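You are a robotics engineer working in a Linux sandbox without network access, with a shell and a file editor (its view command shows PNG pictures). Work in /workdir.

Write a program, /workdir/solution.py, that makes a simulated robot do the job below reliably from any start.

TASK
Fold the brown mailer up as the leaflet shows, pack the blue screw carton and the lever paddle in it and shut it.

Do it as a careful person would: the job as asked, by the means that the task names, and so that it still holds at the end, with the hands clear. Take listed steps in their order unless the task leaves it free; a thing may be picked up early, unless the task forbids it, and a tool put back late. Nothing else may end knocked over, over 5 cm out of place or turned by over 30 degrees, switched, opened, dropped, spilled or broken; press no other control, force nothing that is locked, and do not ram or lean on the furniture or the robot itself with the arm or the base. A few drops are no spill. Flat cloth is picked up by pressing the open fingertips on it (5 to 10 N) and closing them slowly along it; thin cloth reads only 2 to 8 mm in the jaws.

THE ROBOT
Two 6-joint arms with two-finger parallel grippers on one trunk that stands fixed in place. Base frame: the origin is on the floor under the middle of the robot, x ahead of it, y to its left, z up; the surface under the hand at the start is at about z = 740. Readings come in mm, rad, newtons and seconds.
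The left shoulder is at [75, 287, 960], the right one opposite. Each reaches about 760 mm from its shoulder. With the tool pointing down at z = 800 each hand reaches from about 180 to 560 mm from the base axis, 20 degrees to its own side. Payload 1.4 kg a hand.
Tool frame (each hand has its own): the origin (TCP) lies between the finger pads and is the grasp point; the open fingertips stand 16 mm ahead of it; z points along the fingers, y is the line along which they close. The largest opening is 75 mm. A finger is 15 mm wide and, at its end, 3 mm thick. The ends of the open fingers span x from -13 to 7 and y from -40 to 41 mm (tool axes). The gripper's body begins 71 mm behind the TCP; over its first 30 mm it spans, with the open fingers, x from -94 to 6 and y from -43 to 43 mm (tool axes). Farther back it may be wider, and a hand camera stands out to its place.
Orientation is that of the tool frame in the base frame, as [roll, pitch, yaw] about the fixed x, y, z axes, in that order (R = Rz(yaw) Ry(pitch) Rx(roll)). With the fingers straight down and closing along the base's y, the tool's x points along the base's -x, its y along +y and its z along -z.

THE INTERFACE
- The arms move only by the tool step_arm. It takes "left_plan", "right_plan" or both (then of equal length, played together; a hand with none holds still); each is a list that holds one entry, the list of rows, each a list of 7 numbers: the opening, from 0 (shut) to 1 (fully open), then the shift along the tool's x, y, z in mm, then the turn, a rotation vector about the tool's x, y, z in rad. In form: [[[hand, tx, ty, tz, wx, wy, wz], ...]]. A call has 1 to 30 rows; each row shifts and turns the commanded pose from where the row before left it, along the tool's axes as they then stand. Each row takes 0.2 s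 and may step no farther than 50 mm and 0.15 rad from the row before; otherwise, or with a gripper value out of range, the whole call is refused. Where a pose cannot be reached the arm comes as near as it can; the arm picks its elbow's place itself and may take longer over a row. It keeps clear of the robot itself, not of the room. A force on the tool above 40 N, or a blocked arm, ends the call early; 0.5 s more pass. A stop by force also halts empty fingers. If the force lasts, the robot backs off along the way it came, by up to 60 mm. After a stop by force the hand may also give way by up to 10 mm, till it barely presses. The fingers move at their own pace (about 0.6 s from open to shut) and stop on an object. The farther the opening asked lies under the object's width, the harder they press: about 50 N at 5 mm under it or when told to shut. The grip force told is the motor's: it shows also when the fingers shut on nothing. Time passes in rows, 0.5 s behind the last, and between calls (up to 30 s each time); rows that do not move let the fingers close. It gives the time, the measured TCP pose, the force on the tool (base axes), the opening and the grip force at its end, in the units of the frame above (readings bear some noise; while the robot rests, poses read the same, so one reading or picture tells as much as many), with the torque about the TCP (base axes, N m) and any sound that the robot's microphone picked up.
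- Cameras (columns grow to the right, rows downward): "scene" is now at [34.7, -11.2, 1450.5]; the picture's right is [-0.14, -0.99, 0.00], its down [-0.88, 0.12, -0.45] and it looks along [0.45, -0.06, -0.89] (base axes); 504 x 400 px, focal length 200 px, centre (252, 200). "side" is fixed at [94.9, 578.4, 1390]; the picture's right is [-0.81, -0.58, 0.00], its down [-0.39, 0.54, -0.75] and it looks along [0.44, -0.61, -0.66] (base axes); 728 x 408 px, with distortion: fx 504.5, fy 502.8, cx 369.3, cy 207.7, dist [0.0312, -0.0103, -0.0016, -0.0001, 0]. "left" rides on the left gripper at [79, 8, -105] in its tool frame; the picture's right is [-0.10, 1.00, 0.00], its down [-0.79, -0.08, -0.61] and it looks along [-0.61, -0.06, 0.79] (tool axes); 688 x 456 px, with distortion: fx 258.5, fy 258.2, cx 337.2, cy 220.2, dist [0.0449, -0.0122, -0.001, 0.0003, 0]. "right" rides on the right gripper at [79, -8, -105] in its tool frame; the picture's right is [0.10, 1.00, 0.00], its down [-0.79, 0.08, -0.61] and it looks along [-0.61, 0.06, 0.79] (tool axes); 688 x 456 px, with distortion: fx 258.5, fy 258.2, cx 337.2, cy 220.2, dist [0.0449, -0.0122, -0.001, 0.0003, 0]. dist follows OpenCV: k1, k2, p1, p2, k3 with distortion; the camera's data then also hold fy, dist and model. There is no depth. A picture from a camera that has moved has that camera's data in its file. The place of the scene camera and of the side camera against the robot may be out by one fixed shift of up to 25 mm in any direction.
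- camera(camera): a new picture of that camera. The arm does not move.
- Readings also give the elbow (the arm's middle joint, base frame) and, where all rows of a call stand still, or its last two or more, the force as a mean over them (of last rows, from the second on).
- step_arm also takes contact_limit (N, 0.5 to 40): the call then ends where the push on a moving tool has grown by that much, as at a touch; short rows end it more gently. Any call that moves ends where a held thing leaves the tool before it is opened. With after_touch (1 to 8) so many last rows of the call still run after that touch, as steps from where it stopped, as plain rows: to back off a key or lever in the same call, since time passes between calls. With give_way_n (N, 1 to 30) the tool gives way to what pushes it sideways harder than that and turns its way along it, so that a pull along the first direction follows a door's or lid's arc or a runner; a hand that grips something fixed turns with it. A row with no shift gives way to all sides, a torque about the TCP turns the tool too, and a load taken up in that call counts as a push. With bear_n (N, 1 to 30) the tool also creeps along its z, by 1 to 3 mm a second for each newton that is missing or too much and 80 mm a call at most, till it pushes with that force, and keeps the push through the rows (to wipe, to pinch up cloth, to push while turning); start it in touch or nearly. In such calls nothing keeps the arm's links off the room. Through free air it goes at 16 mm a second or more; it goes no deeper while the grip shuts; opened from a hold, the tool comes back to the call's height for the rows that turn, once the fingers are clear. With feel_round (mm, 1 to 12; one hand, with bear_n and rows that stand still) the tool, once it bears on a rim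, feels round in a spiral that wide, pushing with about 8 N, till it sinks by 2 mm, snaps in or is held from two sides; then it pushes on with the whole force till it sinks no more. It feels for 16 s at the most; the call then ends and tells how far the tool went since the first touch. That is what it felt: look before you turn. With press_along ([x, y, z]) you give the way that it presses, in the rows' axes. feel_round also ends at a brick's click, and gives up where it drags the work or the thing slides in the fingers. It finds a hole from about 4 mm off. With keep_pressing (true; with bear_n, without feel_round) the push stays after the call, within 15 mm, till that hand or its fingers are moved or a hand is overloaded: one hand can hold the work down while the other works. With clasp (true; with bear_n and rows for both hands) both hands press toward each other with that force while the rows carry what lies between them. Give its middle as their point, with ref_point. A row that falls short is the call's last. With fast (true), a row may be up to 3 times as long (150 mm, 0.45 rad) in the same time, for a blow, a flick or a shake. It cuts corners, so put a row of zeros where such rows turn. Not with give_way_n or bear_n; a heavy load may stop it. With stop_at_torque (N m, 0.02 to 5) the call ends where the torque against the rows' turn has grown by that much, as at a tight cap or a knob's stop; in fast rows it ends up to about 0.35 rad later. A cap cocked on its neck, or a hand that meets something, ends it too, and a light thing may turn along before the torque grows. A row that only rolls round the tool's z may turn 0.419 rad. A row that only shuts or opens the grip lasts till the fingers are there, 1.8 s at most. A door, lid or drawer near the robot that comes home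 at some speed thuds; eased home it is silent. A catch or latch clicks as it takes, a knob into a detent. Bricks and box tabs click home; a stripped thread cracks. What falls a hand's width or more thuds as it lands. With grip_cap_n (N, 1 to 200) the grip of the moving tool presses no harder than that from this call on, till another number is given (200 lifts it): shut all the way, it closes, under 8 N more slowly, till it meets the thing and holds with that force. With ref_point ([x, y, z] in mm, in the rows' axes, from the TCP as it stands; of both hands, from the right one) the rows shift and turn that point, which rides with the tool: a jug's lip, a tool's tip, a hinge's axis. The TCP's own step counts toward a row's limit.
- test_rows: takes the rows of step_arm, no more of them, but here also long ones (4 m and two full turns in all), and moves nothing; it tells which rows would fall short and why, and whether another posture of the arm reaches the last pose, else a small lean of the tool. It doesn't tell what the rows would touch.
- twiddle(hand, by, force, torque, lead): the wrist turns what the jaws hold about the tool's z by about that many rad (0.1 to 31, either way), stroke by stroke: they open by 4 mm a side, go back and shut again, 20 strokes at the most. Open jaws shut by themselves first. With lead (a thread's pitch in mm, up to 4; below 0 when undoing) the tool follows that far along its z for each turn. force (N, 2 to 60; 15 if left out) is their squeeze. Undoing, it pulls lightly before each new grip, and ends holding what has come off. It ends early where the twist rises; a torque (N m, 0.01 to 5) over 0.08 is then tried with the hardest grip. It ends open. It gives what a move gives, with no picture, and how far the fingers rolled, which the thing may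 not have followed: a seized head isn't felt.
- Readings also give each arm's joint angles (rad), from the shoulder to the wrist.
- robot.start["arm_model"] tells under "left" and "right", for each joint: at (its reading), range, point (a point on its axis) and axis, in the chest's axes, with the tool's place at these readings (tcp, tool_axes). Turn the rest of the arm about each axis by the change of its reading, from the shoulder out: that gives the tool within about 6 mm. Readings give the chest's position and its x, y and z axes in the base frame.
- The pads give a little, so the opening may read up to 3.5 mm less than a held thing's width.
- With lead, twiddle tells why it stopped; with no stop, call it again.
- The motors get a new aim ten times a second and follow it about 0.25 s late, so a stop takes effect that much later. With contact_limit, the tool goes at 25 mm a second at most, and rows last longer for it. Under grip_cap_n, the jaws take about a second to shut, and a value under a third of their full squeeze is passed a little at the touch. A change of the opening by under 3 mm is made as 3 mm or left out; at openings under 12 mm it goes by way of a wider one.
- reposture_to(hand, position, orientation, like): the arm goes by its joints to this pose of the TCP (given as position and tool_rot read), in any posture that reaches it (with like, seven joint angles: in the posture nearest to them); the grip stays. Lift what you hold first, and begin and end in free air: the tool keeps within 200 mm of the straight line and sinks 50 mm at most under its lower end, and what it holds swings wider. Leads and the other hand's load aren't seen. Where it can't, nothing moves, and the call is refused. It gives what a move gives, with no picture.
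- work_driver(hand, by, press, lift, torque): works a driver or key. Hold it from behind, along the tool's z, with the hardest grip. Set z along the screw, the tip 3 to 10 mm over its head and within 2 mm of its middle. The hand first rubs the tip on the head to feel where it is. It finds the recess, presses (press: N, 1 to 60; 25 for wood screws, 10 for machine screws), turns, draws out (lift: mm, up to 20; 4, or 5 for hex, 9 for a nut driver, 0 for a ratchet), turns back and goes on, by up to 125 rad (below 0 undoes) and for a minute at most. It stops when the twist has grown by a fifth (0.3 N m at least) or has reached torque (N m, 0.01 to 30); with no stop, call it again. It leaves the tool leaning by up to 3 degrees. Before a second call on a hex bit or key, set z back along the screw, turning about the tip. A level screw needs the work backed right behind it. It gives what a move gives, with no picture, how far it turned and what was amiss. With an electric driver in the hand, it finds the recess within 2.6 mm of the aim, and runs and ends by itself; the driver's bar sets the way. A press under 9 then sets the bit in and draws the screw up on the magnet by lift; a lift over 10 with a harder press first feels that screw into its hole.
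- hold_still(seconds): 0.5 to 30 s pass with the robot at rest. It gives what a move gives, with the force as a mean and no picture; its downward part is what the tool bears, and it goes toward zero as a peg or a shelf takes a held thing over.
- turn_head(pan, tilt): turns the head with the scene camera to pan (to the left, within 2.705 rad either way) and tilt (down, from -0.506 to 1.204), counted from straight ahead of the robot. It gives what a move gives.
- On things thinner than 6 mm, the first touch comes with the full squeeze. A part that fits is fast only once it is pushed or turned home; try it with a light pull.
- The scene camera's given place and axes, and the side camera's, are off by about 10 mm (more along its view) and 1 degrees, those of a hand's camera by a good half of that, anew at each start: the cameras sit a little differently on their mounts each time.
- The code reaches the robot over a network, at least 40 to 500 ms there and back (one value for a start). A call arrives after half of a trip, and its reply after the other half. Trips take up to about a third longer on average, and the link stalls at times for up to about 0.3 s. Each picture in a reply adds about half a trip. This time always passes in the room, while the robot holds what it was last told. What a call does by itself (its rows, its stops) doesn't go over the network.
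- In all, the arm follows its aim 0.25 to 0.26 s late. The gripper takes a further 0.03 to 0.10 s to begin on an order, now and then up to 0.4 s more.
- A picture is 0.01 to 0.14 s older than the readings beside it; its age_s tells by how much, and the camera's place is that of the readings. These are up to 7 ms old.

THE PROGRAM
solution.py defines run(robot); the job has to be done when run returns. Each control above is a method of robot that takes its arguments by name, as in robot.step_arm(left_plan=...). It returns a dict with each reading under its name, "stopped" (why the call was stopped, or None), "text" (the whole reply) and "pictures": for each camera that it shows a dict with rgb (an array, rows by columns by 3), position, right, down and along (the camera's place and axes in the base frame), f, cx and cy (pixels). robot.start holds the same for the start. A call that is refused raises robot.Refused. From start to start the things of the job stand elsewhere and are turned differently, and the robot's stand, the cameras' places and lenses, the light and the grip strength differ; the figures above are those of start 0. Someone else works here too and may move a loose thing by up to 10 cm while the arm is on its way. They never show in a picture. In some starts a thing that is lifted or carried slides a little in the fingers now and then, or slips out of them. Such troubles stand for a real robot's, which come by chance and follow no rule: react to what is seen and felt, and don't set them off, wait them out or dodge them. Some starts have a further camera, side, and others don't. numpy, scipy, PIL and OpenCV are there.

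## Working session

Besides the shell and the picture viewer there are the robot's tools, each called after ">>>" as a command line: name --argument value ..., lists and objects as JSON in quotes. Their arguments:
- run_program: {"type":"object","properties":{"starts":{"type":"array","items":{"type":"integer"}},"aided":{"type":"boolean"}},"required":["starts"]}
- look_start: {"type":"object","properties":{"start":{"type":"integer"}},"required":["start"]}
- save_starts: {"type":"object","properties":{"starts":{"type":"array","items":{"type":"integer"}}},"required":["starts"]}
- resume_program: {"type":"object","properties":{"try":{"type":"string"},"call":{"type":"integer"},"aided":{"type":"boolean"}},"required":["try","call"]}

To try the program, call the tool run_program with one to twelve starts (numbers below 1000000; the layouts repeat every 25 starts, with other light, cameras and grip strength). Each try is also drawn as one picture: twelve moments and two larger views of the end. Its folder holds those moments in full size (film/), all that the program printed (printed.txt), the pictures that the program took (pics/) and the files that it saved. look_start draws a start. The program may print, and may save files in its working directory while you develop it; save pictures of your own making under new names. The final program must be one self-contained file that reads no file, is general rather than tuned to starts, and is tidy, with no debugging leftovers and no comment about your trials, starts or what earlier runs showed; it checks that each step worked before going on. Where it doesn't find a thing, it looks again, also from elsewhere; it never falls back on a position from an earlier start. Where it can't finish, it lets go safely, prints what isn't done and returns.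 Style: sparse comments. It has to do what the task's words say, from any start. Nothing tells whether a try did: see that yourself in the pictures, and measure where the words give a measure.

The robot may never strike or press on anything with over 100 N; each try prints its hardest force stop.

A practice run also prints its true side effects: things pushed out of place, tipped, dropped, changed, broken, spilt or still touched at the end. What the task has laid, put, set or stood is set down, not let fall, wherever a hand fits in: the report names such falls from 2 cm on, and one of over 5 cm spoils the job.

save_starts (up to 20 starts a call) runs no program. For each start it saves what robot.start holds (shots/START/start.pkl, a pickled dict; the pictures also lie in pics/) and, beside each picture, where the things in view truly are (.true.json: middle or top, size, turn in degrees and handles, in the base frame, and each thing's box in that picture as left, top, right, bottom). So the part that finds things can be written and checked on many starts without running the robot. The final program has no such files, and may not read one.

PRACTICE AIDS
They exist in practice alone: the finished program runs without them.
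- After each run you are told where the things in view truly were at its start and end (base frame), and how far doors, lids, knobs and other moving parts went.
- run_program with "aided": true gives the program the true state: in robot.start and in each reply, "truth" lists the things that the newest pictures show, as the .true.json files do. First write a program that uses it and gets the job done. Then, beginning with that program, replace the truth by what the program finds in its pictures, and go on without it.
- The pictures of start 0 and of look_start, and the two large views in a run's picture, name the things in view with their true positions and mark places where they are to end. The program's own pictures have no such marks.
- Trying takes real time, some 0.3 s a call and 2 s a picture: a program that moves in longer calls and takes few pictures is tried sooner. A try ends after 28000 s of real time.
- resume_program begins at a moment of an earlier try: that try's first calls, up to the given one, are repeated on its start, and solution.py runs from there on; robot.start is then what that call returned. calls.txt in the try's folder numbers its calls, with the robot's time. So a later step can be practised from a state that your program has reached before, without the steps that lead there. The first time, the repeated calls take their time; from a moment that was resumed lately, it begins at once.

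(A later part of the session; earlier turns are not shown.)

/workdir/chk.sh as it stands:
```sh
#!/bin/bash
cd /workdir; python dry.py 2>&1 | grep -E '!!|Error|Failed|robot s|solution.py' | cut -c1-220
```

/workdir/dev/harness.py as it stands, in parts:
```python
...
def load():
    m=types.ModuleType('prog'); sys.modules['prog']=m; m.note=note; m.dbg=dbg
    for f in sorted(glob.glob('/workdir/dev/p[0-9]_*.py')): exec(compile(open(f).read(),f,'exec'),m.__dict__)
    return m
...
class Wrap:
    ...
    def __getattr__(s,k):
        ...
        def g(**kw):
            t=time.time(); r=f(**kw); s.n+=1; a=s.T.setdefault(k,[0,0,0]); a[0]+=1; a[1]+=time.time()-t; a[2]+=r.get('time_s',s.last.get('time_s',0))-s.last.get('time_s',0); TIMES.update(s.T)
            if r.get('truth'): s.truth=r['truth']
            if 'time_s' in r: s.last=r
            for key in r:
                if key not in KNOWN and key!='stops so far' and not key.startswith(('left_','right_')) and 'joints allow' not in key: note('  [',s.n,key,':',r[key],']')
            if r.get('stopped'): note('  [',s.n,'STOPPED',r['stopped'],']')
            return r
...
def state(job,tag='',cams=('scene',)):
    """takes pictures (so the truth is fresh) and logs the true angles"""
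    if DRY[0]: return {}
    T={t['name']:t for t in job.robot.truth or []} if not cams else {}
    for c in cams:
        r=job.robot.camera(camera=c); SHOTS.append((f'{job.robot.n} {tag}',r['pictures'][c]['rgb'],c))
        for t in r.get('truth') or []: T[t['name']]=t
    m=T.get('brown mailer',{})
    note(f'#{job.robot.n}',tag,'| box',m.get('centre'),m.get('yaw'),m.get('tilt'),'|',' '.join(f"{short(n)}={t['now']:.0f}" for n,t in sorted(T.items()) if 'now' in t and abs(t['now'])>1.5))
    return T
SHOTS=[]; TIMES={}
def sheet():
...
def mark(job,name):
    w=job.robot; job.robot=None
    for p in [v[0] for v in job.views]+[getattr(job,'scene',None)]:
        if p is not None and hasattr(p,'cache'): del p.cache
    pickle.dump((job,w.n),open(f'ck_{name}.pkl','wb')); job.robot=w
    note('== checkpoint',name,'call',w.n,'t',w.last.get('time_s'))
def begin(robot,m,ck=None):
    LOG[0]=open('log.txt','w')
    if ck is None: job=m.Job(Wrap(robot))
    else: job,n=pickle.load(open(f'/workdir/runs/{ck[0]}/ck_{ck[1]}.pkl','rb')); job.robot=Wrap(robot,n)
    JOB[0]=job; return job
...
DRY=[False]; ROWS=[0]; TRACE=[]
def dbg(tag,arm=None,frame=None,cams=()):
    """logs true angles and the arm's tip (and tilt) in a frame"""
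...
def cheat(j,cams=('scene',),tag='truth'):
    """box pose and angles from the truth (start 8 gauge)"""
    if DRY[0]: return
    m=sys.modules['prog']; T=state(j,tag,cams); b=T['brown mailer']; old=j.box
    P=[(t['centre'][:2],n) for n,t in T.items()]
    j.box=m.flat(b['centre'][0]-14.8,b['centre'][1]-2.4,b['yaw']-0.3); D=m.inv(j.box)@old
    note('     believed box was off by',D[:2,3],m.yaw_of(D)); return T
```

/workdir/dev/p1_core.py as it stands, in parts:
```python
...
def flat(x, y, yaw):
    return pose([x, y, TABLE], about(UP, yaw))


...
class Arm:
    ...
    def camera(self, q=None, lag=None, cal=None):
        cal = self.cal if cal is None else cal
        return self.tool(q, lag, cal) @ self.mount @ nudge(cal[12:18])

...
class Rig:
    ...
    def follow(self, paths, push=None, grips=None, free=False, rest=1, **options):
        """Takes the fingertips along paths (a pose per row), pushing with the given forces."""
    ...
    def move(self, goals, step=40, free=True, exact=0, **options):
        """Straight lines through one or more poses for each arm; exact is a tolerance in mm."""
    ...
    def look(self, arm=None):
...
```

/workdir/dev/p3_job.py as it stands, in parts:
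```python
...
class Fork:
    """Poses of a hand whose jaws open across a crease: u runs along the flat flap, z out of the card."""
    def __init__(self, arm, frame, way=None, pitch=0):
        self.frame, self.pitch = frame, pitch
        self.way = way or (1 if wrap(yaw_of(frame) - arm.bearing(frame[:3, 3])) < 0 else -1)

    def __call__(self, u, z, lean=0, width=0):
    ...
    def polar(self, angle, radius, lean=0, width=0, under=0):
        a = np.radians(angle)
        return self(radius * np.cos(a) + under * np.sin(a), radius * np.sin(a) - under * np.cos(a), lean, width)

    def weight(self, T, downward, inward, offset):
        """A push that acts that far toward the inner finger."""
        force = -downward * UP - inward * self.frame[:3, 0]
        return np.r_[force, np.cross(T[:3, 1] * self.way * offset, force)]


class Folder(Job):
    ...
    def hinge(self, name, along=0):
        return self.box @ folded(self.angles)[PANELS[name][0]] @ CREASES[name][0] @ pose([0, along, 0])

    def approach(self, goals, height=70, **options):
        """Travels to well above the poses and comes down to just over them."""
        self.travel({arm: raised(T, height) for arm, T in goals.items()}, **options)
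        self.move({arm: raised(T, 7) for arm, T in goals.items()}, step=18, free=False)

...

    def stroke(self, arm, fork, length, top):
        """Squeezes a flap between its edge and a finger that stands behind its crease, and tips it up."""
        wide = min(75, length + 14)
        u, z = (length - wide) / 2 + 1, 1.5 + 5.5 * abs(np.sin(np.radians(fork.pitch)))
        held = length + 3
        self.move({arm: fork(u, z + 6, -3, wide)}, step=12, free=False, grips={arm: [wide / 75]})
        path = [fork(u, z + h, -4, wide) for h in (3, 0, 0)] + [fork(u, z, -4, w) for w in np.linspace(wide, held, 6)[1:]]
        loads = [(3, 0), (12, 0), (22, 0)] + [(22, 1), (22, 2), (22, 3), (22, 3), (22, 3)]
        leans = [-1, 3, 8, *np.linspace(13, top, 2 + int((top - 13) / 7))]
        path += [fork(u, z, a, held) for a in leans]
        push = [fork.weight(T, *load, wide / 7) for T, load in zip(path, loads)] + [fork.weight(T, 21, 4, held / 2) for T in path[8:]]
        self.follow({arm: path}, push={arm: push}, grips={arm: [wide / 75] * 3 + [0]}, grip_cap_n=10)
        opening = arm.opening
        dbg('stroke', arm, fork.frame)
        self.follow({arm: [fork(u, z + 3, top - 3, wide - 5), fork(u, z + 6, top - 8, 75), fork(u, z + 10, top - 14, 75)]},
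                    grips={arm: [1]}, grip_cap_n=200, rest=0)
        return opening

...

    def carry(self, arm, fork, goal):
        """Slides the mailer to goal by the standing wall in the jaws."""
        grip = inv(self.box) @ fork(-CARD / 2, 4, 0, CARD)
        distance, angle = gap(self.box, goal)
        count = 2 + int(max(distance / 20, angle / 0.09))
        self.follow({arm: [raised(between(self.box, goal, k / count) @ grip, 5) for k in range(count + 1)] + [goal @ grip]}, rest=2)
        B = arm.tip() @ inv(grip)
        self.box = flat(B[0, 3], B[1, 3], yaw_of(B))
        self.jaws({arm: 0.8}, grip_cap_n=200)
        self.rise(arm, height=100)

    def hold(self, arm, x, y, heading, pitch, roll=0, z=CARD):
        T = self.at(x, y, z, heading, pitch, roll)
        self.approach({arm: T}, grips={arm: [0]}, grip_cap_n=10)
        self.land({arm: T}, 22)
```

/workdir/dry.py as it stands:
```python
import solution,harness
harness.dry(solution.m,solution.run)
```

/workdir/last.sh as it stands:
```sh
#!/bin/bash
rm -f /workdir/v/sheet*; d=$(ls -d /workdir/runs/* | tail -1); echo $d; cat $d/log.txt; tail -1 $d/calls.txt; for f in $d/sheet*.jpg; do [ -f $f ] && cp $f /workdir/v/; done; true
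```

View /workdir/v/sheet0.jpg

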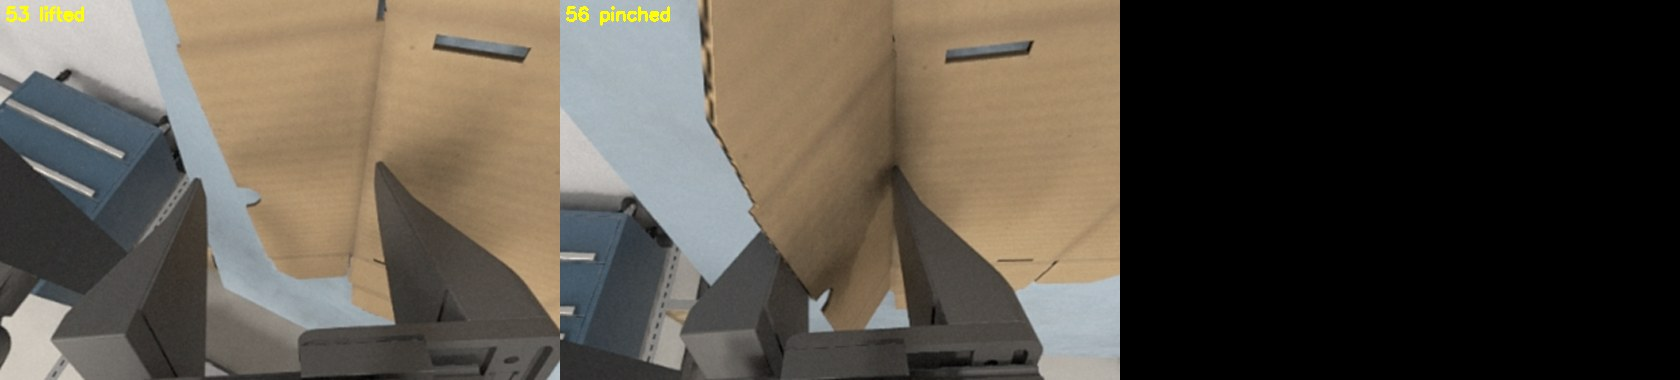

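```bash
cd /workdir
python - <<'EOF'
s=open('dev/harness.py').read()
s=s.replace('''        r=job.robot.camera(camera=c); SHOTS.append((f'{job.robot.n} {tag}',r['pictures'][c]['rgb'],c))
        for t in r.get('truth') or []: T[t['name']]=t
''','''        p=job.look({'left':job.left,'right':job.right}.get(c)); SHOTS.append((f'{job.robot.n} {tag}',p.rgb,c))
        for t in job.robot.truth or []: T[t['name']]=t
        KNOW.update({t['name']:t for t in job.robot.truth or []})
        pickle.dump((p,dict(KNOW),job.box,tag),open(f'view_{job.robot.n}.pkl','wb'))
''').replace("SHOTS=[];","SHOTS=[]; KNOW={};").replace("            if r.get('truth'): s.truth=r['truth']","            if r.get('truth'): s.truth=r['truth']; KNOW.update({t['name']:t for t in r['truth']})")
s=s.replace("    P=[(t['centre'][:2],n) for n,t in T.items()]\n","")
open('dev/harness.py','w').write(s)
s=open('dev/p3_job.py').read()
i=s.index('    def stroke(self'); k=s.index('    def carry(self')
s=s[:i]+'''    def squeeze(self, arm, fork, length, cap):
        """Stands the open fingers astride a flap, the inner one just behind its crease, and shuts them gently."""
        wide = min(75, length + 13)
        self.move({arm: fork(-3, fork.floor + 6, -3, wide)}, step=12, free=False, grips={arm: [wide / 75]})
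        path = [fork(-3, fork.floor + h, -4, wide) for h in (3, 0, 0)] + [fork(-3, fork.floor, -4, w) for w in np.linspace(wide, length + 2, 5)]
        self.follow({arm: path}, push={arm: [fork.weight(T, f, 0, wide / 7) for T, f in zip(path, (3, 12) + (22,) * 6)]},
                    grips={arm: [wide / 75] * 3 + [0]}, grip_cap_n=cap, rest=2)
        dbg('squeezed', arm, fork.frame)

    def stroke(self, arm, fork, top):
        """Tips a squeezed flap up by rolling the hand over the inner finger; tells whether the edge stayed in the grip."""
        held = arm.opening
        path = [fork(-2, fork.floor, a, held) for a in [-1, 3, 8, *np.linspace(13, top, 2 + int((top - 13) / 7))]]
        self.follow({arm: path}, push={arm: [fork.weight(T, 21, 1.5, held / 2) for T in path]})
        kept = arm.opening > held - 12
        dbg('stroke', arm, fork.frame)
        z = fork.floor
        self.follow({arm: [fork(-3, z + 3, top - 3, held + 3), fork(-3, z + 7, top - 8, 75)]
                     + [fork(-3, z + 14, a, 75) for a in np.linspace(top - 14, 0, 2 + int(top / 9))]}, grips={arm: [1]}, grip_cap_n=200)
        return kept

    def pinch_up(self, arm, fork):
        """Goes on shutting the jaws, so that the flap's edge climbs the outer finger till the flap stands."""
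        for _ in range(8):
            if arm.opening < 7:
                return
            widths = np.maximum(arm.opening - np.array([4, 8, 12]), CARD)
            path = [fork(-2.5, fork.floor, 0, w) for w in widths]
            self.follow({arm: path}, push={arm: [fork.weight(T, min(18, 3 + w / 2), 0, w / 2) for T, w in zip(path, widths)]}, rest=0)
            dbg('pinching', arm, fork.frame)

'''+s[k:]
s=s.replace("        self.frame, self.pitch = frame, pitch\n","        self.frame, self.pitch = frame, pitch\n        self.floor = CARD / 2 + 5.5 * abs(np.sin(np.radians(pitch)))\n")
open('dev/p3_job.py','w').write(s)
EOF
cat > solution.py <<'EOF'
import sys; sys.path.insert(0,'/workdir/dev')
from harness import *
m=load(); globals().update({k:v for k,v in m.__dict__.items() if k[0]!='_'})
@guard
def run(robot):
    j=begin(robot,m,('009_start8','cal')); j.__class__=Folder; L,R=j.left,j.right
    f=lambda:Fork(L,j.hinge('front',-28),pitch=25)
    j.approach({L:f()(-4,10,-3,75)})
    for top,l in ((40,65),(42,63)):
        j.squeeze(L,f(),l,10)
        if DRY[0]: L.opening=65
        j.stroke(L,f(),top); cheat(j,('left',))
    j.squeeze(L,f(),56,15); j.pinch_up(L,f()); T=dbg('pinched',L,f().frame,('left',))
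    if T and T['brown mailer front wall']['now']<70: return
    mark(j,'pinched')
    j.carry(L,f(),flat(370,-80,-10)); cheat(j,('left','scene'),tag='carried')
    mark(j,'p1')
    f=lambda:Fork(L,j.hinge('tuck',-20),pitch=10)
    j.approach({L:f()(-4,10,-3,75)}); cheat(j,('left',))
    j.squeeze(L,f(),58.4,10)
    if DRY[0]: L.opening=60
    j.stroke(L,f(),48); F=f()
    j.move({L:[F(80,45,0,-75),F(75,10,-55,0)]},step=15,free=False,grips={L:[1]*5+[0]})
    j.hold(R,200,-30,-5,32,8)
    T=cheat(j,('left','right'),tag='ready')
    mark(j,'ready')
    if T and T['brown mailer tuck flap']['now']<10: return
    B=Fork(L,j.hinge('back',-20),pitch=10)
    j.move({L:[B(238,4,-55),B(222,4,-55),B(214,6,-55)]},step=7,free=False); dbg('under',L,B.frame,('left',))
    j.move({L:[B.polar(a,r,-55) for a,r in ((8,208),(20,200),(32,190))]},step=14,free=False); dbg('up',L,B.frame,('scene',))
    j.move({L:[B.polar(a,r,-55) for a,r in ((45,172),(58,145),(68,110),(75,75),(82,52))]},step=14,free=False); dbg('90',L,B.frame,('scene',))
    j.move({L:[B.polar(a,50,l,0,5) for a,l in ((100,-48),(120,-42),(140,-36),(155,-30),(168,-28))]},step=8,free=False); dbg('flat',L,B.frame,('scene',))
    j.move({L:[B.polar(a,50,l,0,5) for a,l in ((140,-36),(110,-45),(85,-52),(60,-55))]+[B(70,45,-55)]},step=12,free=False); dbg('rel',L,B.frame,('left','scene'))
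EOF
./chk.sh
```

```text
 robot s 77.0
```

>>> resume_program --try "009_start8" --call 41 --aided true

```text
start 8: the program ran to its end; ended at 135 s after 23 calls; force stops 0; side effects: spares front is still touched; picture: runs/032_start8/film.png
truly, at the start (base frame, mm): brown mailer middle [426.0, -13.0, 741.0], turned -79.0 degrees; blue screw carton middle [332.0, 430.0, 750.0], turned -137.0 degrees; brown mailer inside top [430.0, -12.0, 743.0], turned -79.0 degrees; lever paddle middle [528.0, -310.0, 748.0], turned -148.0 degrees; brown mailer left inner wall middle [388.0, 180.0, 741.0], turned to 0.0 degrees (shut 90.0, open 0.0); brown mailer right front ear middle [361.0, -143.0, 741.0], turned to -0.0 degrees (shut 90.0, open 0.0); brown mailer left wall top middle [395.0, 146.0, 741.0], turned to 0.0 degrees (shut 90.0, open 0.0); brown mailer left outer wall middle [402.0, 111.0, 741.0], turned to -0.0 degrees (shut 90.0, open 0.0); brown mailer front wall middle [339.0, -30.0, 741.0], turned to 0.0 degrees (shut 90.0, open 0.0); brown mailer left front ear middle [318.0, 83.0, 741.0], turned to -0.0 degrees (shut 90.0, open 0.0); brown mailer right outer wall middle [450.0, -137.0, 741.0], turned to -0.0 degrees (shut 90.0, open 0.0); brown mailer right wall top middle [456.0, -172.0, 741.0], turned to 0.0 degrees (shut 90.0, open 0.0); brown mailer left back ear middle [490.0, 116.0, 741.0], turned to 0.0 degrees (shut 90.0, open 0.0); brown mailer right inner wall middle [463.0, -207.0, 741.0], turned to 0.0 degrees (shut 90.0, open 0.0); brown mailer right back ear middle [534.0, -109.0, 741.0], turned to 0.0 degrees (shut 90.0, open 0.0); brown mailer back wall middle [513.0, 4.0, 741.0], turned to -0.0 degrees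 (shut 90.0, open 0.0)
truly, at the end (base frame, mm): brown mailer middle [423.0, -14.0, 742.0], turned -79.0 degrees; blue screw carton middle [332.0, 430.0, 750.0], turned -137.0 degrees; brown mailer inside top [427.0, -13.0, 743.0], turned -79.0 degrees; lever paddle middle [528.0, -310.0, 748.0], turned -148.0 degrees; brown mailer front wall middle [336.0, -30.0, 744.0], turned to 4.2 degrees (shut 90.0, open 0.0); brown mailer left front ear middle [316.0, 83.0, 744.0], turned to 0.0 degrees (shut 90.0, open 0.0); brown mailer left outer wall middle [400.0, 110.0, 742.0], turned to 0.0 degrees (shut 90.0, open 0.0); brown mailer right front ear middle [358.0, -143.0, 744.0], turned to 0.0 degrees (shut 90.0, open 0.0); brown mailer left wall top middle [394.0, 145.0, 742.0], turned to -0.0 degrees (shut 90.0, open 0.0); brown mailer back wall middle [511.0, 2.0, 742.0], turned to -0.0 degrees (shut 90.0, open 0.0); brown mailer right outer wall middle [447.0, -138.0, 742.0], turned to 0.1 degrees (shut 90.0, open 0.0); brown mailer left inner wall middle [387.0, 180.0, 742.0], turned to -0.0 degrees (shut 90.0, open 0.0); brown mailer left back ear middle [488.0, 115.0, 742.0], turned to 0.0 degrees (shut 90.0, open 0.0); brown mailer right wall top middle [453.0, -173.0, 742.0], turned to 0.0 degrees (shut 90.0, open 0.0); brown mailer right back ear middle [531.0, -111.0, 742.0], turned to 0.0 degrees (shut 90.0, open 0.0); brown mailer right inner wall middle [460.0, -208.0, 742.0], turned to -0.0 degrees (shut 90.0, open 0.0)
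truly, parts that move: brown mailer left inner wall turns from 90 (shut) to 0 (open) degrees: 0 at the start, 0 to 0 on the way, -0 at the end; brown mailer right front ear turns from 90 (shut) to 0 (open) degrees: -0 at the start, -0 to -0 on the way, 0 at the end; brown mailer left wall top turns from 90 (shut) to 0 (open) degrees: 0 at the start, 0 to 0 on the way, -0 at the end; brown mailer left outer wall turns from 90 (shut) to 0 (open) degrees: -0 at the start, -0 to -0 on the way, 0 at the end; brown mailer front wall turns from 90 (shut) to 0 (open) degrees: 0 at the start, 0 to 4.8 on the way, 4.2 at the end; brown mailer left front ear turns from 90 (shut) to 0 (open) degrees: -0 at the start, -0 to -0 on the way, 0 at the end; brown mailer right outer wall turns from 90 (shut) to 0 (open) degrees: -0 at the start, -0 to 0.1 on the way, 0.1 at the end; brown mailer right wall top turns from 90 (shut) to 0 (open) degrees: 0 at the start, 0 to 0 on the way, 0 at the end
```

```bash
cd /workdir; ./last.sh
```

```text
/workdir/runs/032_start8
#45 squeezed | box [422.0, -14.0, 742.0] -79.0 0 | 
     tip [44.2 -6.7 -1.9] goal [30.4  0.   1.5] rot err [-2.2 -2.4 -0.4] open 54.1 grip 6.4
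#46 stroke | box [421.0, -14.0, 742.0] -79.0 0 | 
     tip [12.7 -3.   2.5] goal [18.7  0.  21.2] rot err [-0.6  2.  -0.7] open 0.0 grip 18.1
#48 truth | box [423.0, -13.0, 742.0] -79.0 0 | 
     believed box was off by [0.6 2.9] -0.2
#50 squeezed | box [420.0, -14.0, 742.0] -79.0 0 | 
     tip [45.  -7.7 -2.7] goal [29.4  0.   1.6] rot err [-2.4 -2.9  0.3] open 53.4 grip 8.1
#51 stroke | box [420.0, -14.0, 742.0] -79.0 0 | 
     tip [15.  -3.7  4.3] goal [17.8  0.  21.7] rot err [-1.5  1.2 -0.7] open 5.3 grip 0.0
#53 truth | box [425.0, -14.0, 742.0] -79.0 0 | 
     believed box was off by [-1.4 -1.8] -0.0
#55 squeezed | box [423.0, -14.0, 742.0] -79.0 0 | 
     tip [40.2 -6.5 -2.3] goal [25.9  0.   1.8] rot err [-2.  -2.8  0. ] open 58.9 grip 8.6
#56 pinching | box [423.0, -14.0, 742.0] -79.0 0 | front=5
     tip [38.5 -4.3  2.8] goal [20.9  0.   3.8] rot err [-2.1 -3.6 -0.2] open 58.9 grip 8.7
#57 pinching | box [423.0, -14.0, 742.0] -79.0 0 | front=5
     tip [36.9 -4.8  3.3] goal [20.9  0.   3.8] rot err [-1.8 -3.1 -0.1] open 58.7 grip 15.8
#58 pinching | box [423.0, -14.0, 742.0] -79.0 0 | front=4
     tip [38.3 -5.5  2.8] goal [20.9  0.   3.8] rot err [-1.9 -3.2 -0.2] open 58.3 grip 14.4
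#59 pinching | box [423.0, -14.0, 742.0] -79.0 0 | front=5
     tip [37.6 -4.6  3. ] goal [20.7  0.   3.8] rot err [-2.1 -3.2 -0.3] open 58.3 grip 14.9
#60 pinching | box [423.0, -14.0, 742.0] -79.0 0 | front=4
     tip [37.3 -5.7  2.6] goal [20.7  0.   3.8] rot err [-2.  -3.2 -0.3] open 58.3 grip 14.1
#61 pinching | box [423.0, -14.0, 742.0] -79.0 0 | front=4
     tip [37.1 -5.3  3.2] goal [20.7  0.   3.8] rot err [-1.9 -3.1 -0.3] open 58.3 grip 13.6
#62 pinching | box [423.0, -14.0, 742.0] -79.0 0 | front=4
     tip [37.9 -5.2  2.8] goal [20.7  0.   3.8] rot err [-1.9 -3.  -0.5] open 58.3 grip 13.6
#63 pinching | box [423.0, -14.0, 742.0] -79.0 0 | front=4
     tip [38.  -5.3  2.6] goal [20.7  0.   3.8] rot err [-2.  -3.1 -0.5] open 58.2 grip 13.4
#64 pinched | box [423.0, -14.0, 742.0] -79.0 0 | front=4
     tip [38.3 -6.   2.7] goal [20.7  0.   3.8] rot err [-2.  -3.2 -0.5] open 58.2 grip 13.4
== checkpoint end call 64 t 134.4
real s 119.7 {'step_arm': array([ 20., 116.,  59.]), 'camera': array([3., 4., 0.])}
64 134.7 s camera
```

View /workdir/v/sheet0.jpg

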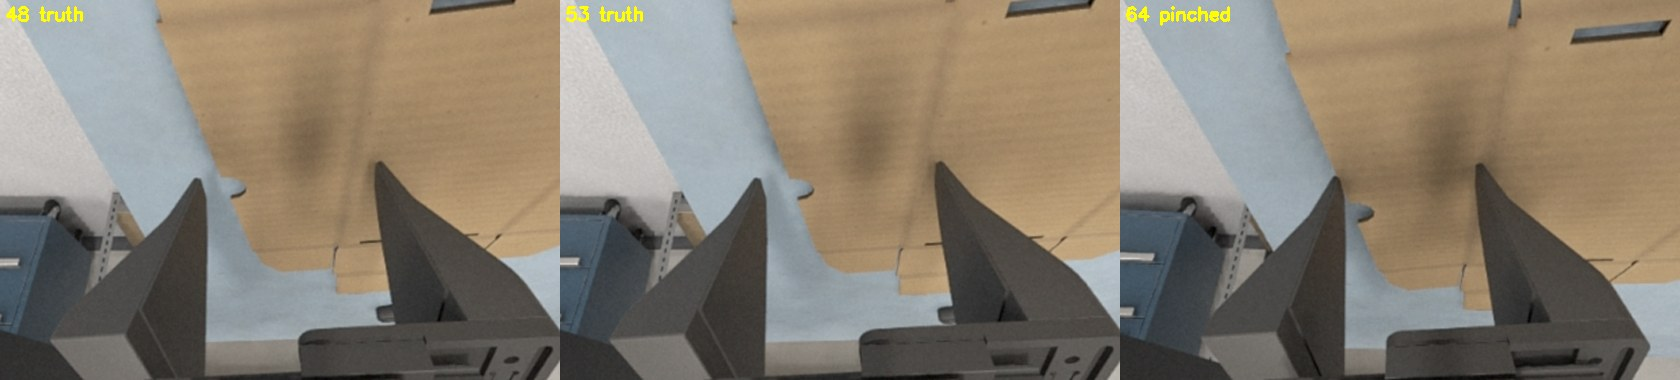

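```bash
cd /workdir; ls; wc -l dev/*.py; cat solution.py
```

```text
chk.sh
dev
dry.py
geo.py
last.sh
pics
runs
shots
solution.py
start0
summ.py
v
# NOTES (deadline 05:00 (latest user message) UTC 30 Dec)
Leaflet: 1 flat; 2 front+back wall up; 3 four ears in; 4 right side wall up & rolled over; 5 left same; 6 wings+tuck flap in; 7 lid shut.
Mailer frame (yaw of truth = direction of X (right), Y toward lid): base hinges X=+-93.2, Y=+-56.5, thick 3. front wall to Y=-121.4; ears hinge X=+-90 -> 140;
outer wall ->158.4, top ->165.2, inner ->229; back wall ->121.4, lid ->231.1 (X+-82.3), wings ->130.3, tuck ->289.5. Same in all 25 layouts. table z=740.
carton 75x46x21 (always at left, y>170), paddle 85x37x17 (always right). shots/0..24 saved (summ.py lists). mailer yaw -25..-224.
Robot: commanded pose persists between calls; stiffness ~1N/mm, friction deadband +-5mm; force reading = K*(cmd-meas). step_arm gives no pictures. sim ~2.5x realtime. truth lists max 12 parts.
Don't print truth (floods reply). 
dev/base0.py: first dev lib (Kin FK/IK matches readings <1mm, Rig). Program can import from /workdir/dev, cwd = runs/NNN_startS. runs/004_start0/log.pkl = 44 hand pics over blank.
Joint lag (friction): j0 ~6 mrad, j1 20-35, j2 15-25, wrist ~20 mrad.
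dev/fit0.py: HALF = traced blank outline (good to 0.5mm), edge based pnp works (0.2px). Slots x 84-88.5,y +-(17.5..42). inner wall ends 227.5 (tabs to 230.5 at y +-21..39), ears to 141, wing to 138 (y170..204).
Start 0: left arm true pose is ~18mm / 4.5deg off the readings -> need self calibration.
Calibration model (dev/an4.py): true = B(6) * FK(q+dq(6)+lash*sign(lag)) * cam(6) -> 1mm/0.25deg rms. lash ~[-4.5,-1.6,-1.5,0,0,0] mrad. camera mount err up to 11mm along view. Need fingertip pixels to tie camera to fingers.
Each run_program start costs ~1.5k tokens of output. Machine may restart: keep work in files.
'X hand out of reach' in reply ends the call early for both hands -> cmd tracking lost (resync with reposture_to). Lag start1: j0 +-6, j1 +20/-28, j2 +12/-19, j3 +-20, j4 +-20, j5 +-13 mrad (noise 3-4).
kp probably [80,80,80,10,10,10] (very soft wrist: ~0.17 N/mm radial with tool down). No matplotlib.
Finger (tool frame): camera-side edge straight x=+7 from z=16 to -55; tip x -4..7; other edge 45deg to (-48,-27) then to (-92,-42). thickness 3 at tip, ~10 at 25mm back, ~26 at z=-45. roll axis at x=-44, wrist cylinder r~25 z -85..-200; camera cube 20mm at (79,8,-105) on a rod.
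   14 dev/an1.py
   15 dev/an10.py
    9 dev/an2.py
   16 dev/an3.py
   28 dev/an4.py
   21 dev/an5.py
   11 dev/an6.py
   23 dev/an7.py
    9 dev/an8.py
   27 dev/an9.py
   76 dev/base0.py
   16 dev/cam0.py
   42 dev/coll.py
   14 dev/coll0.py
   41 dev/coll1.py
   14 dev/coll2.py
   27 dev/expA.py
   55 dev/fit0.py
  110 dev/harness.py
  369 dev/p1_core.py
  217 dev/p2_see.py
  166 dev/p3_job.py
   14 dev/reach.py
   17 dev/reach2.py
   19 dev/reach3.py
   28 dev/reach4.py
   16 dev/reach5.py
   16 dev/t1.py
 1430 total
import sys; sys.path.insert(0,'/workdir/dev')
from harness import *
m=load(); globals().update({k:v for k,v in m.__dict__.items() if k[0]!='_'})
@guard
def run(robot):
    j=begin(robot,m,('009_start8','cal')); j.__class__=Folder; L,R=j.left,j.right
    f=lambda:Fork(L,j.hinge('front',-28),pitch=25)
    j.approach({L:f()(-4,10,-3,75)})
    for top,l in ((40,65),(42,63)):
        j.squeeze(L,f(),l,10)
        if DRY[0]: L.opening=65
        j.stroke(L,f(),top); cheat(j,('left',))
    j.squeeze(L,f(),56,15); j.pinch_up(L,f()); T=dbg('pinched',L,f().frame,('left',))
    if T and T['brown mailer front wall']['now']<70: return
    mark(j,'pinched')
    j.carry(L,f(),flat(370,-80,-10)); cheat(j,('left','scene'),tag='carried')
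    mark(j,'p1')
    f=lambda:Fork(L,j.hinge('tuck',-20),pitch=10)
    j.approach({L:f()(-4,10,-3,75)}); cheat(j,('left',))
    j.squeeze(L,f(),58.4,10)
    if DRY[0]: L.opening=60
    j.stroke(L,f(),48); F=f()
    j.move({L:[F(80,45,0,-75),F(75,10,-55,0)]},step=15,free=False,grips={L:[1]*5+[0]})
    j.hold(R,200,-30,-5,32,8)
    T=cheat(j,('left','right'),tag='ready')
    mark(j,'ready')
    if T and T['brown mailer tuck flap']['now']<10: return
    B=Fork(L,j.hinge('back',-20),pitch=10)
    j.move({L:[B(238,4,-55),B(222,4,-55),B(214,6,-55)]},step=7,free=False); dbg('under',L,B.frame,('left',))
    j.move({L:[B.polar(a,r,-55) for a,r in ((8,208),(20,200),(32,190))]},step=14,free=False); dbg('up',L,B.frame,('scene',))
    j.move({L:[B.polar(a,r,-55) for a,r in ((45,172),(58,145),(68,110),(75,75),(82,52))]},step=14,free=False); dbg('90',L,B.frame,('scene',))
    j.move({L:[B.polar(a,50,l,0,5) for a,l in ((100,-48),(120,-42),(140,-36),(155,-30),(168,-28))]},step=8,free=False); dbg('flat',L,B.frame,('scene',))
    j.move({L:[B.polar(a,50,l,0,5) for a,l in ((140,-36),(110,-45),(85,-52),(60,-55))]+[B(70,45,-55)]},step=12,free=False); dbg('rel',L,B.frame,('left','scene'))
```

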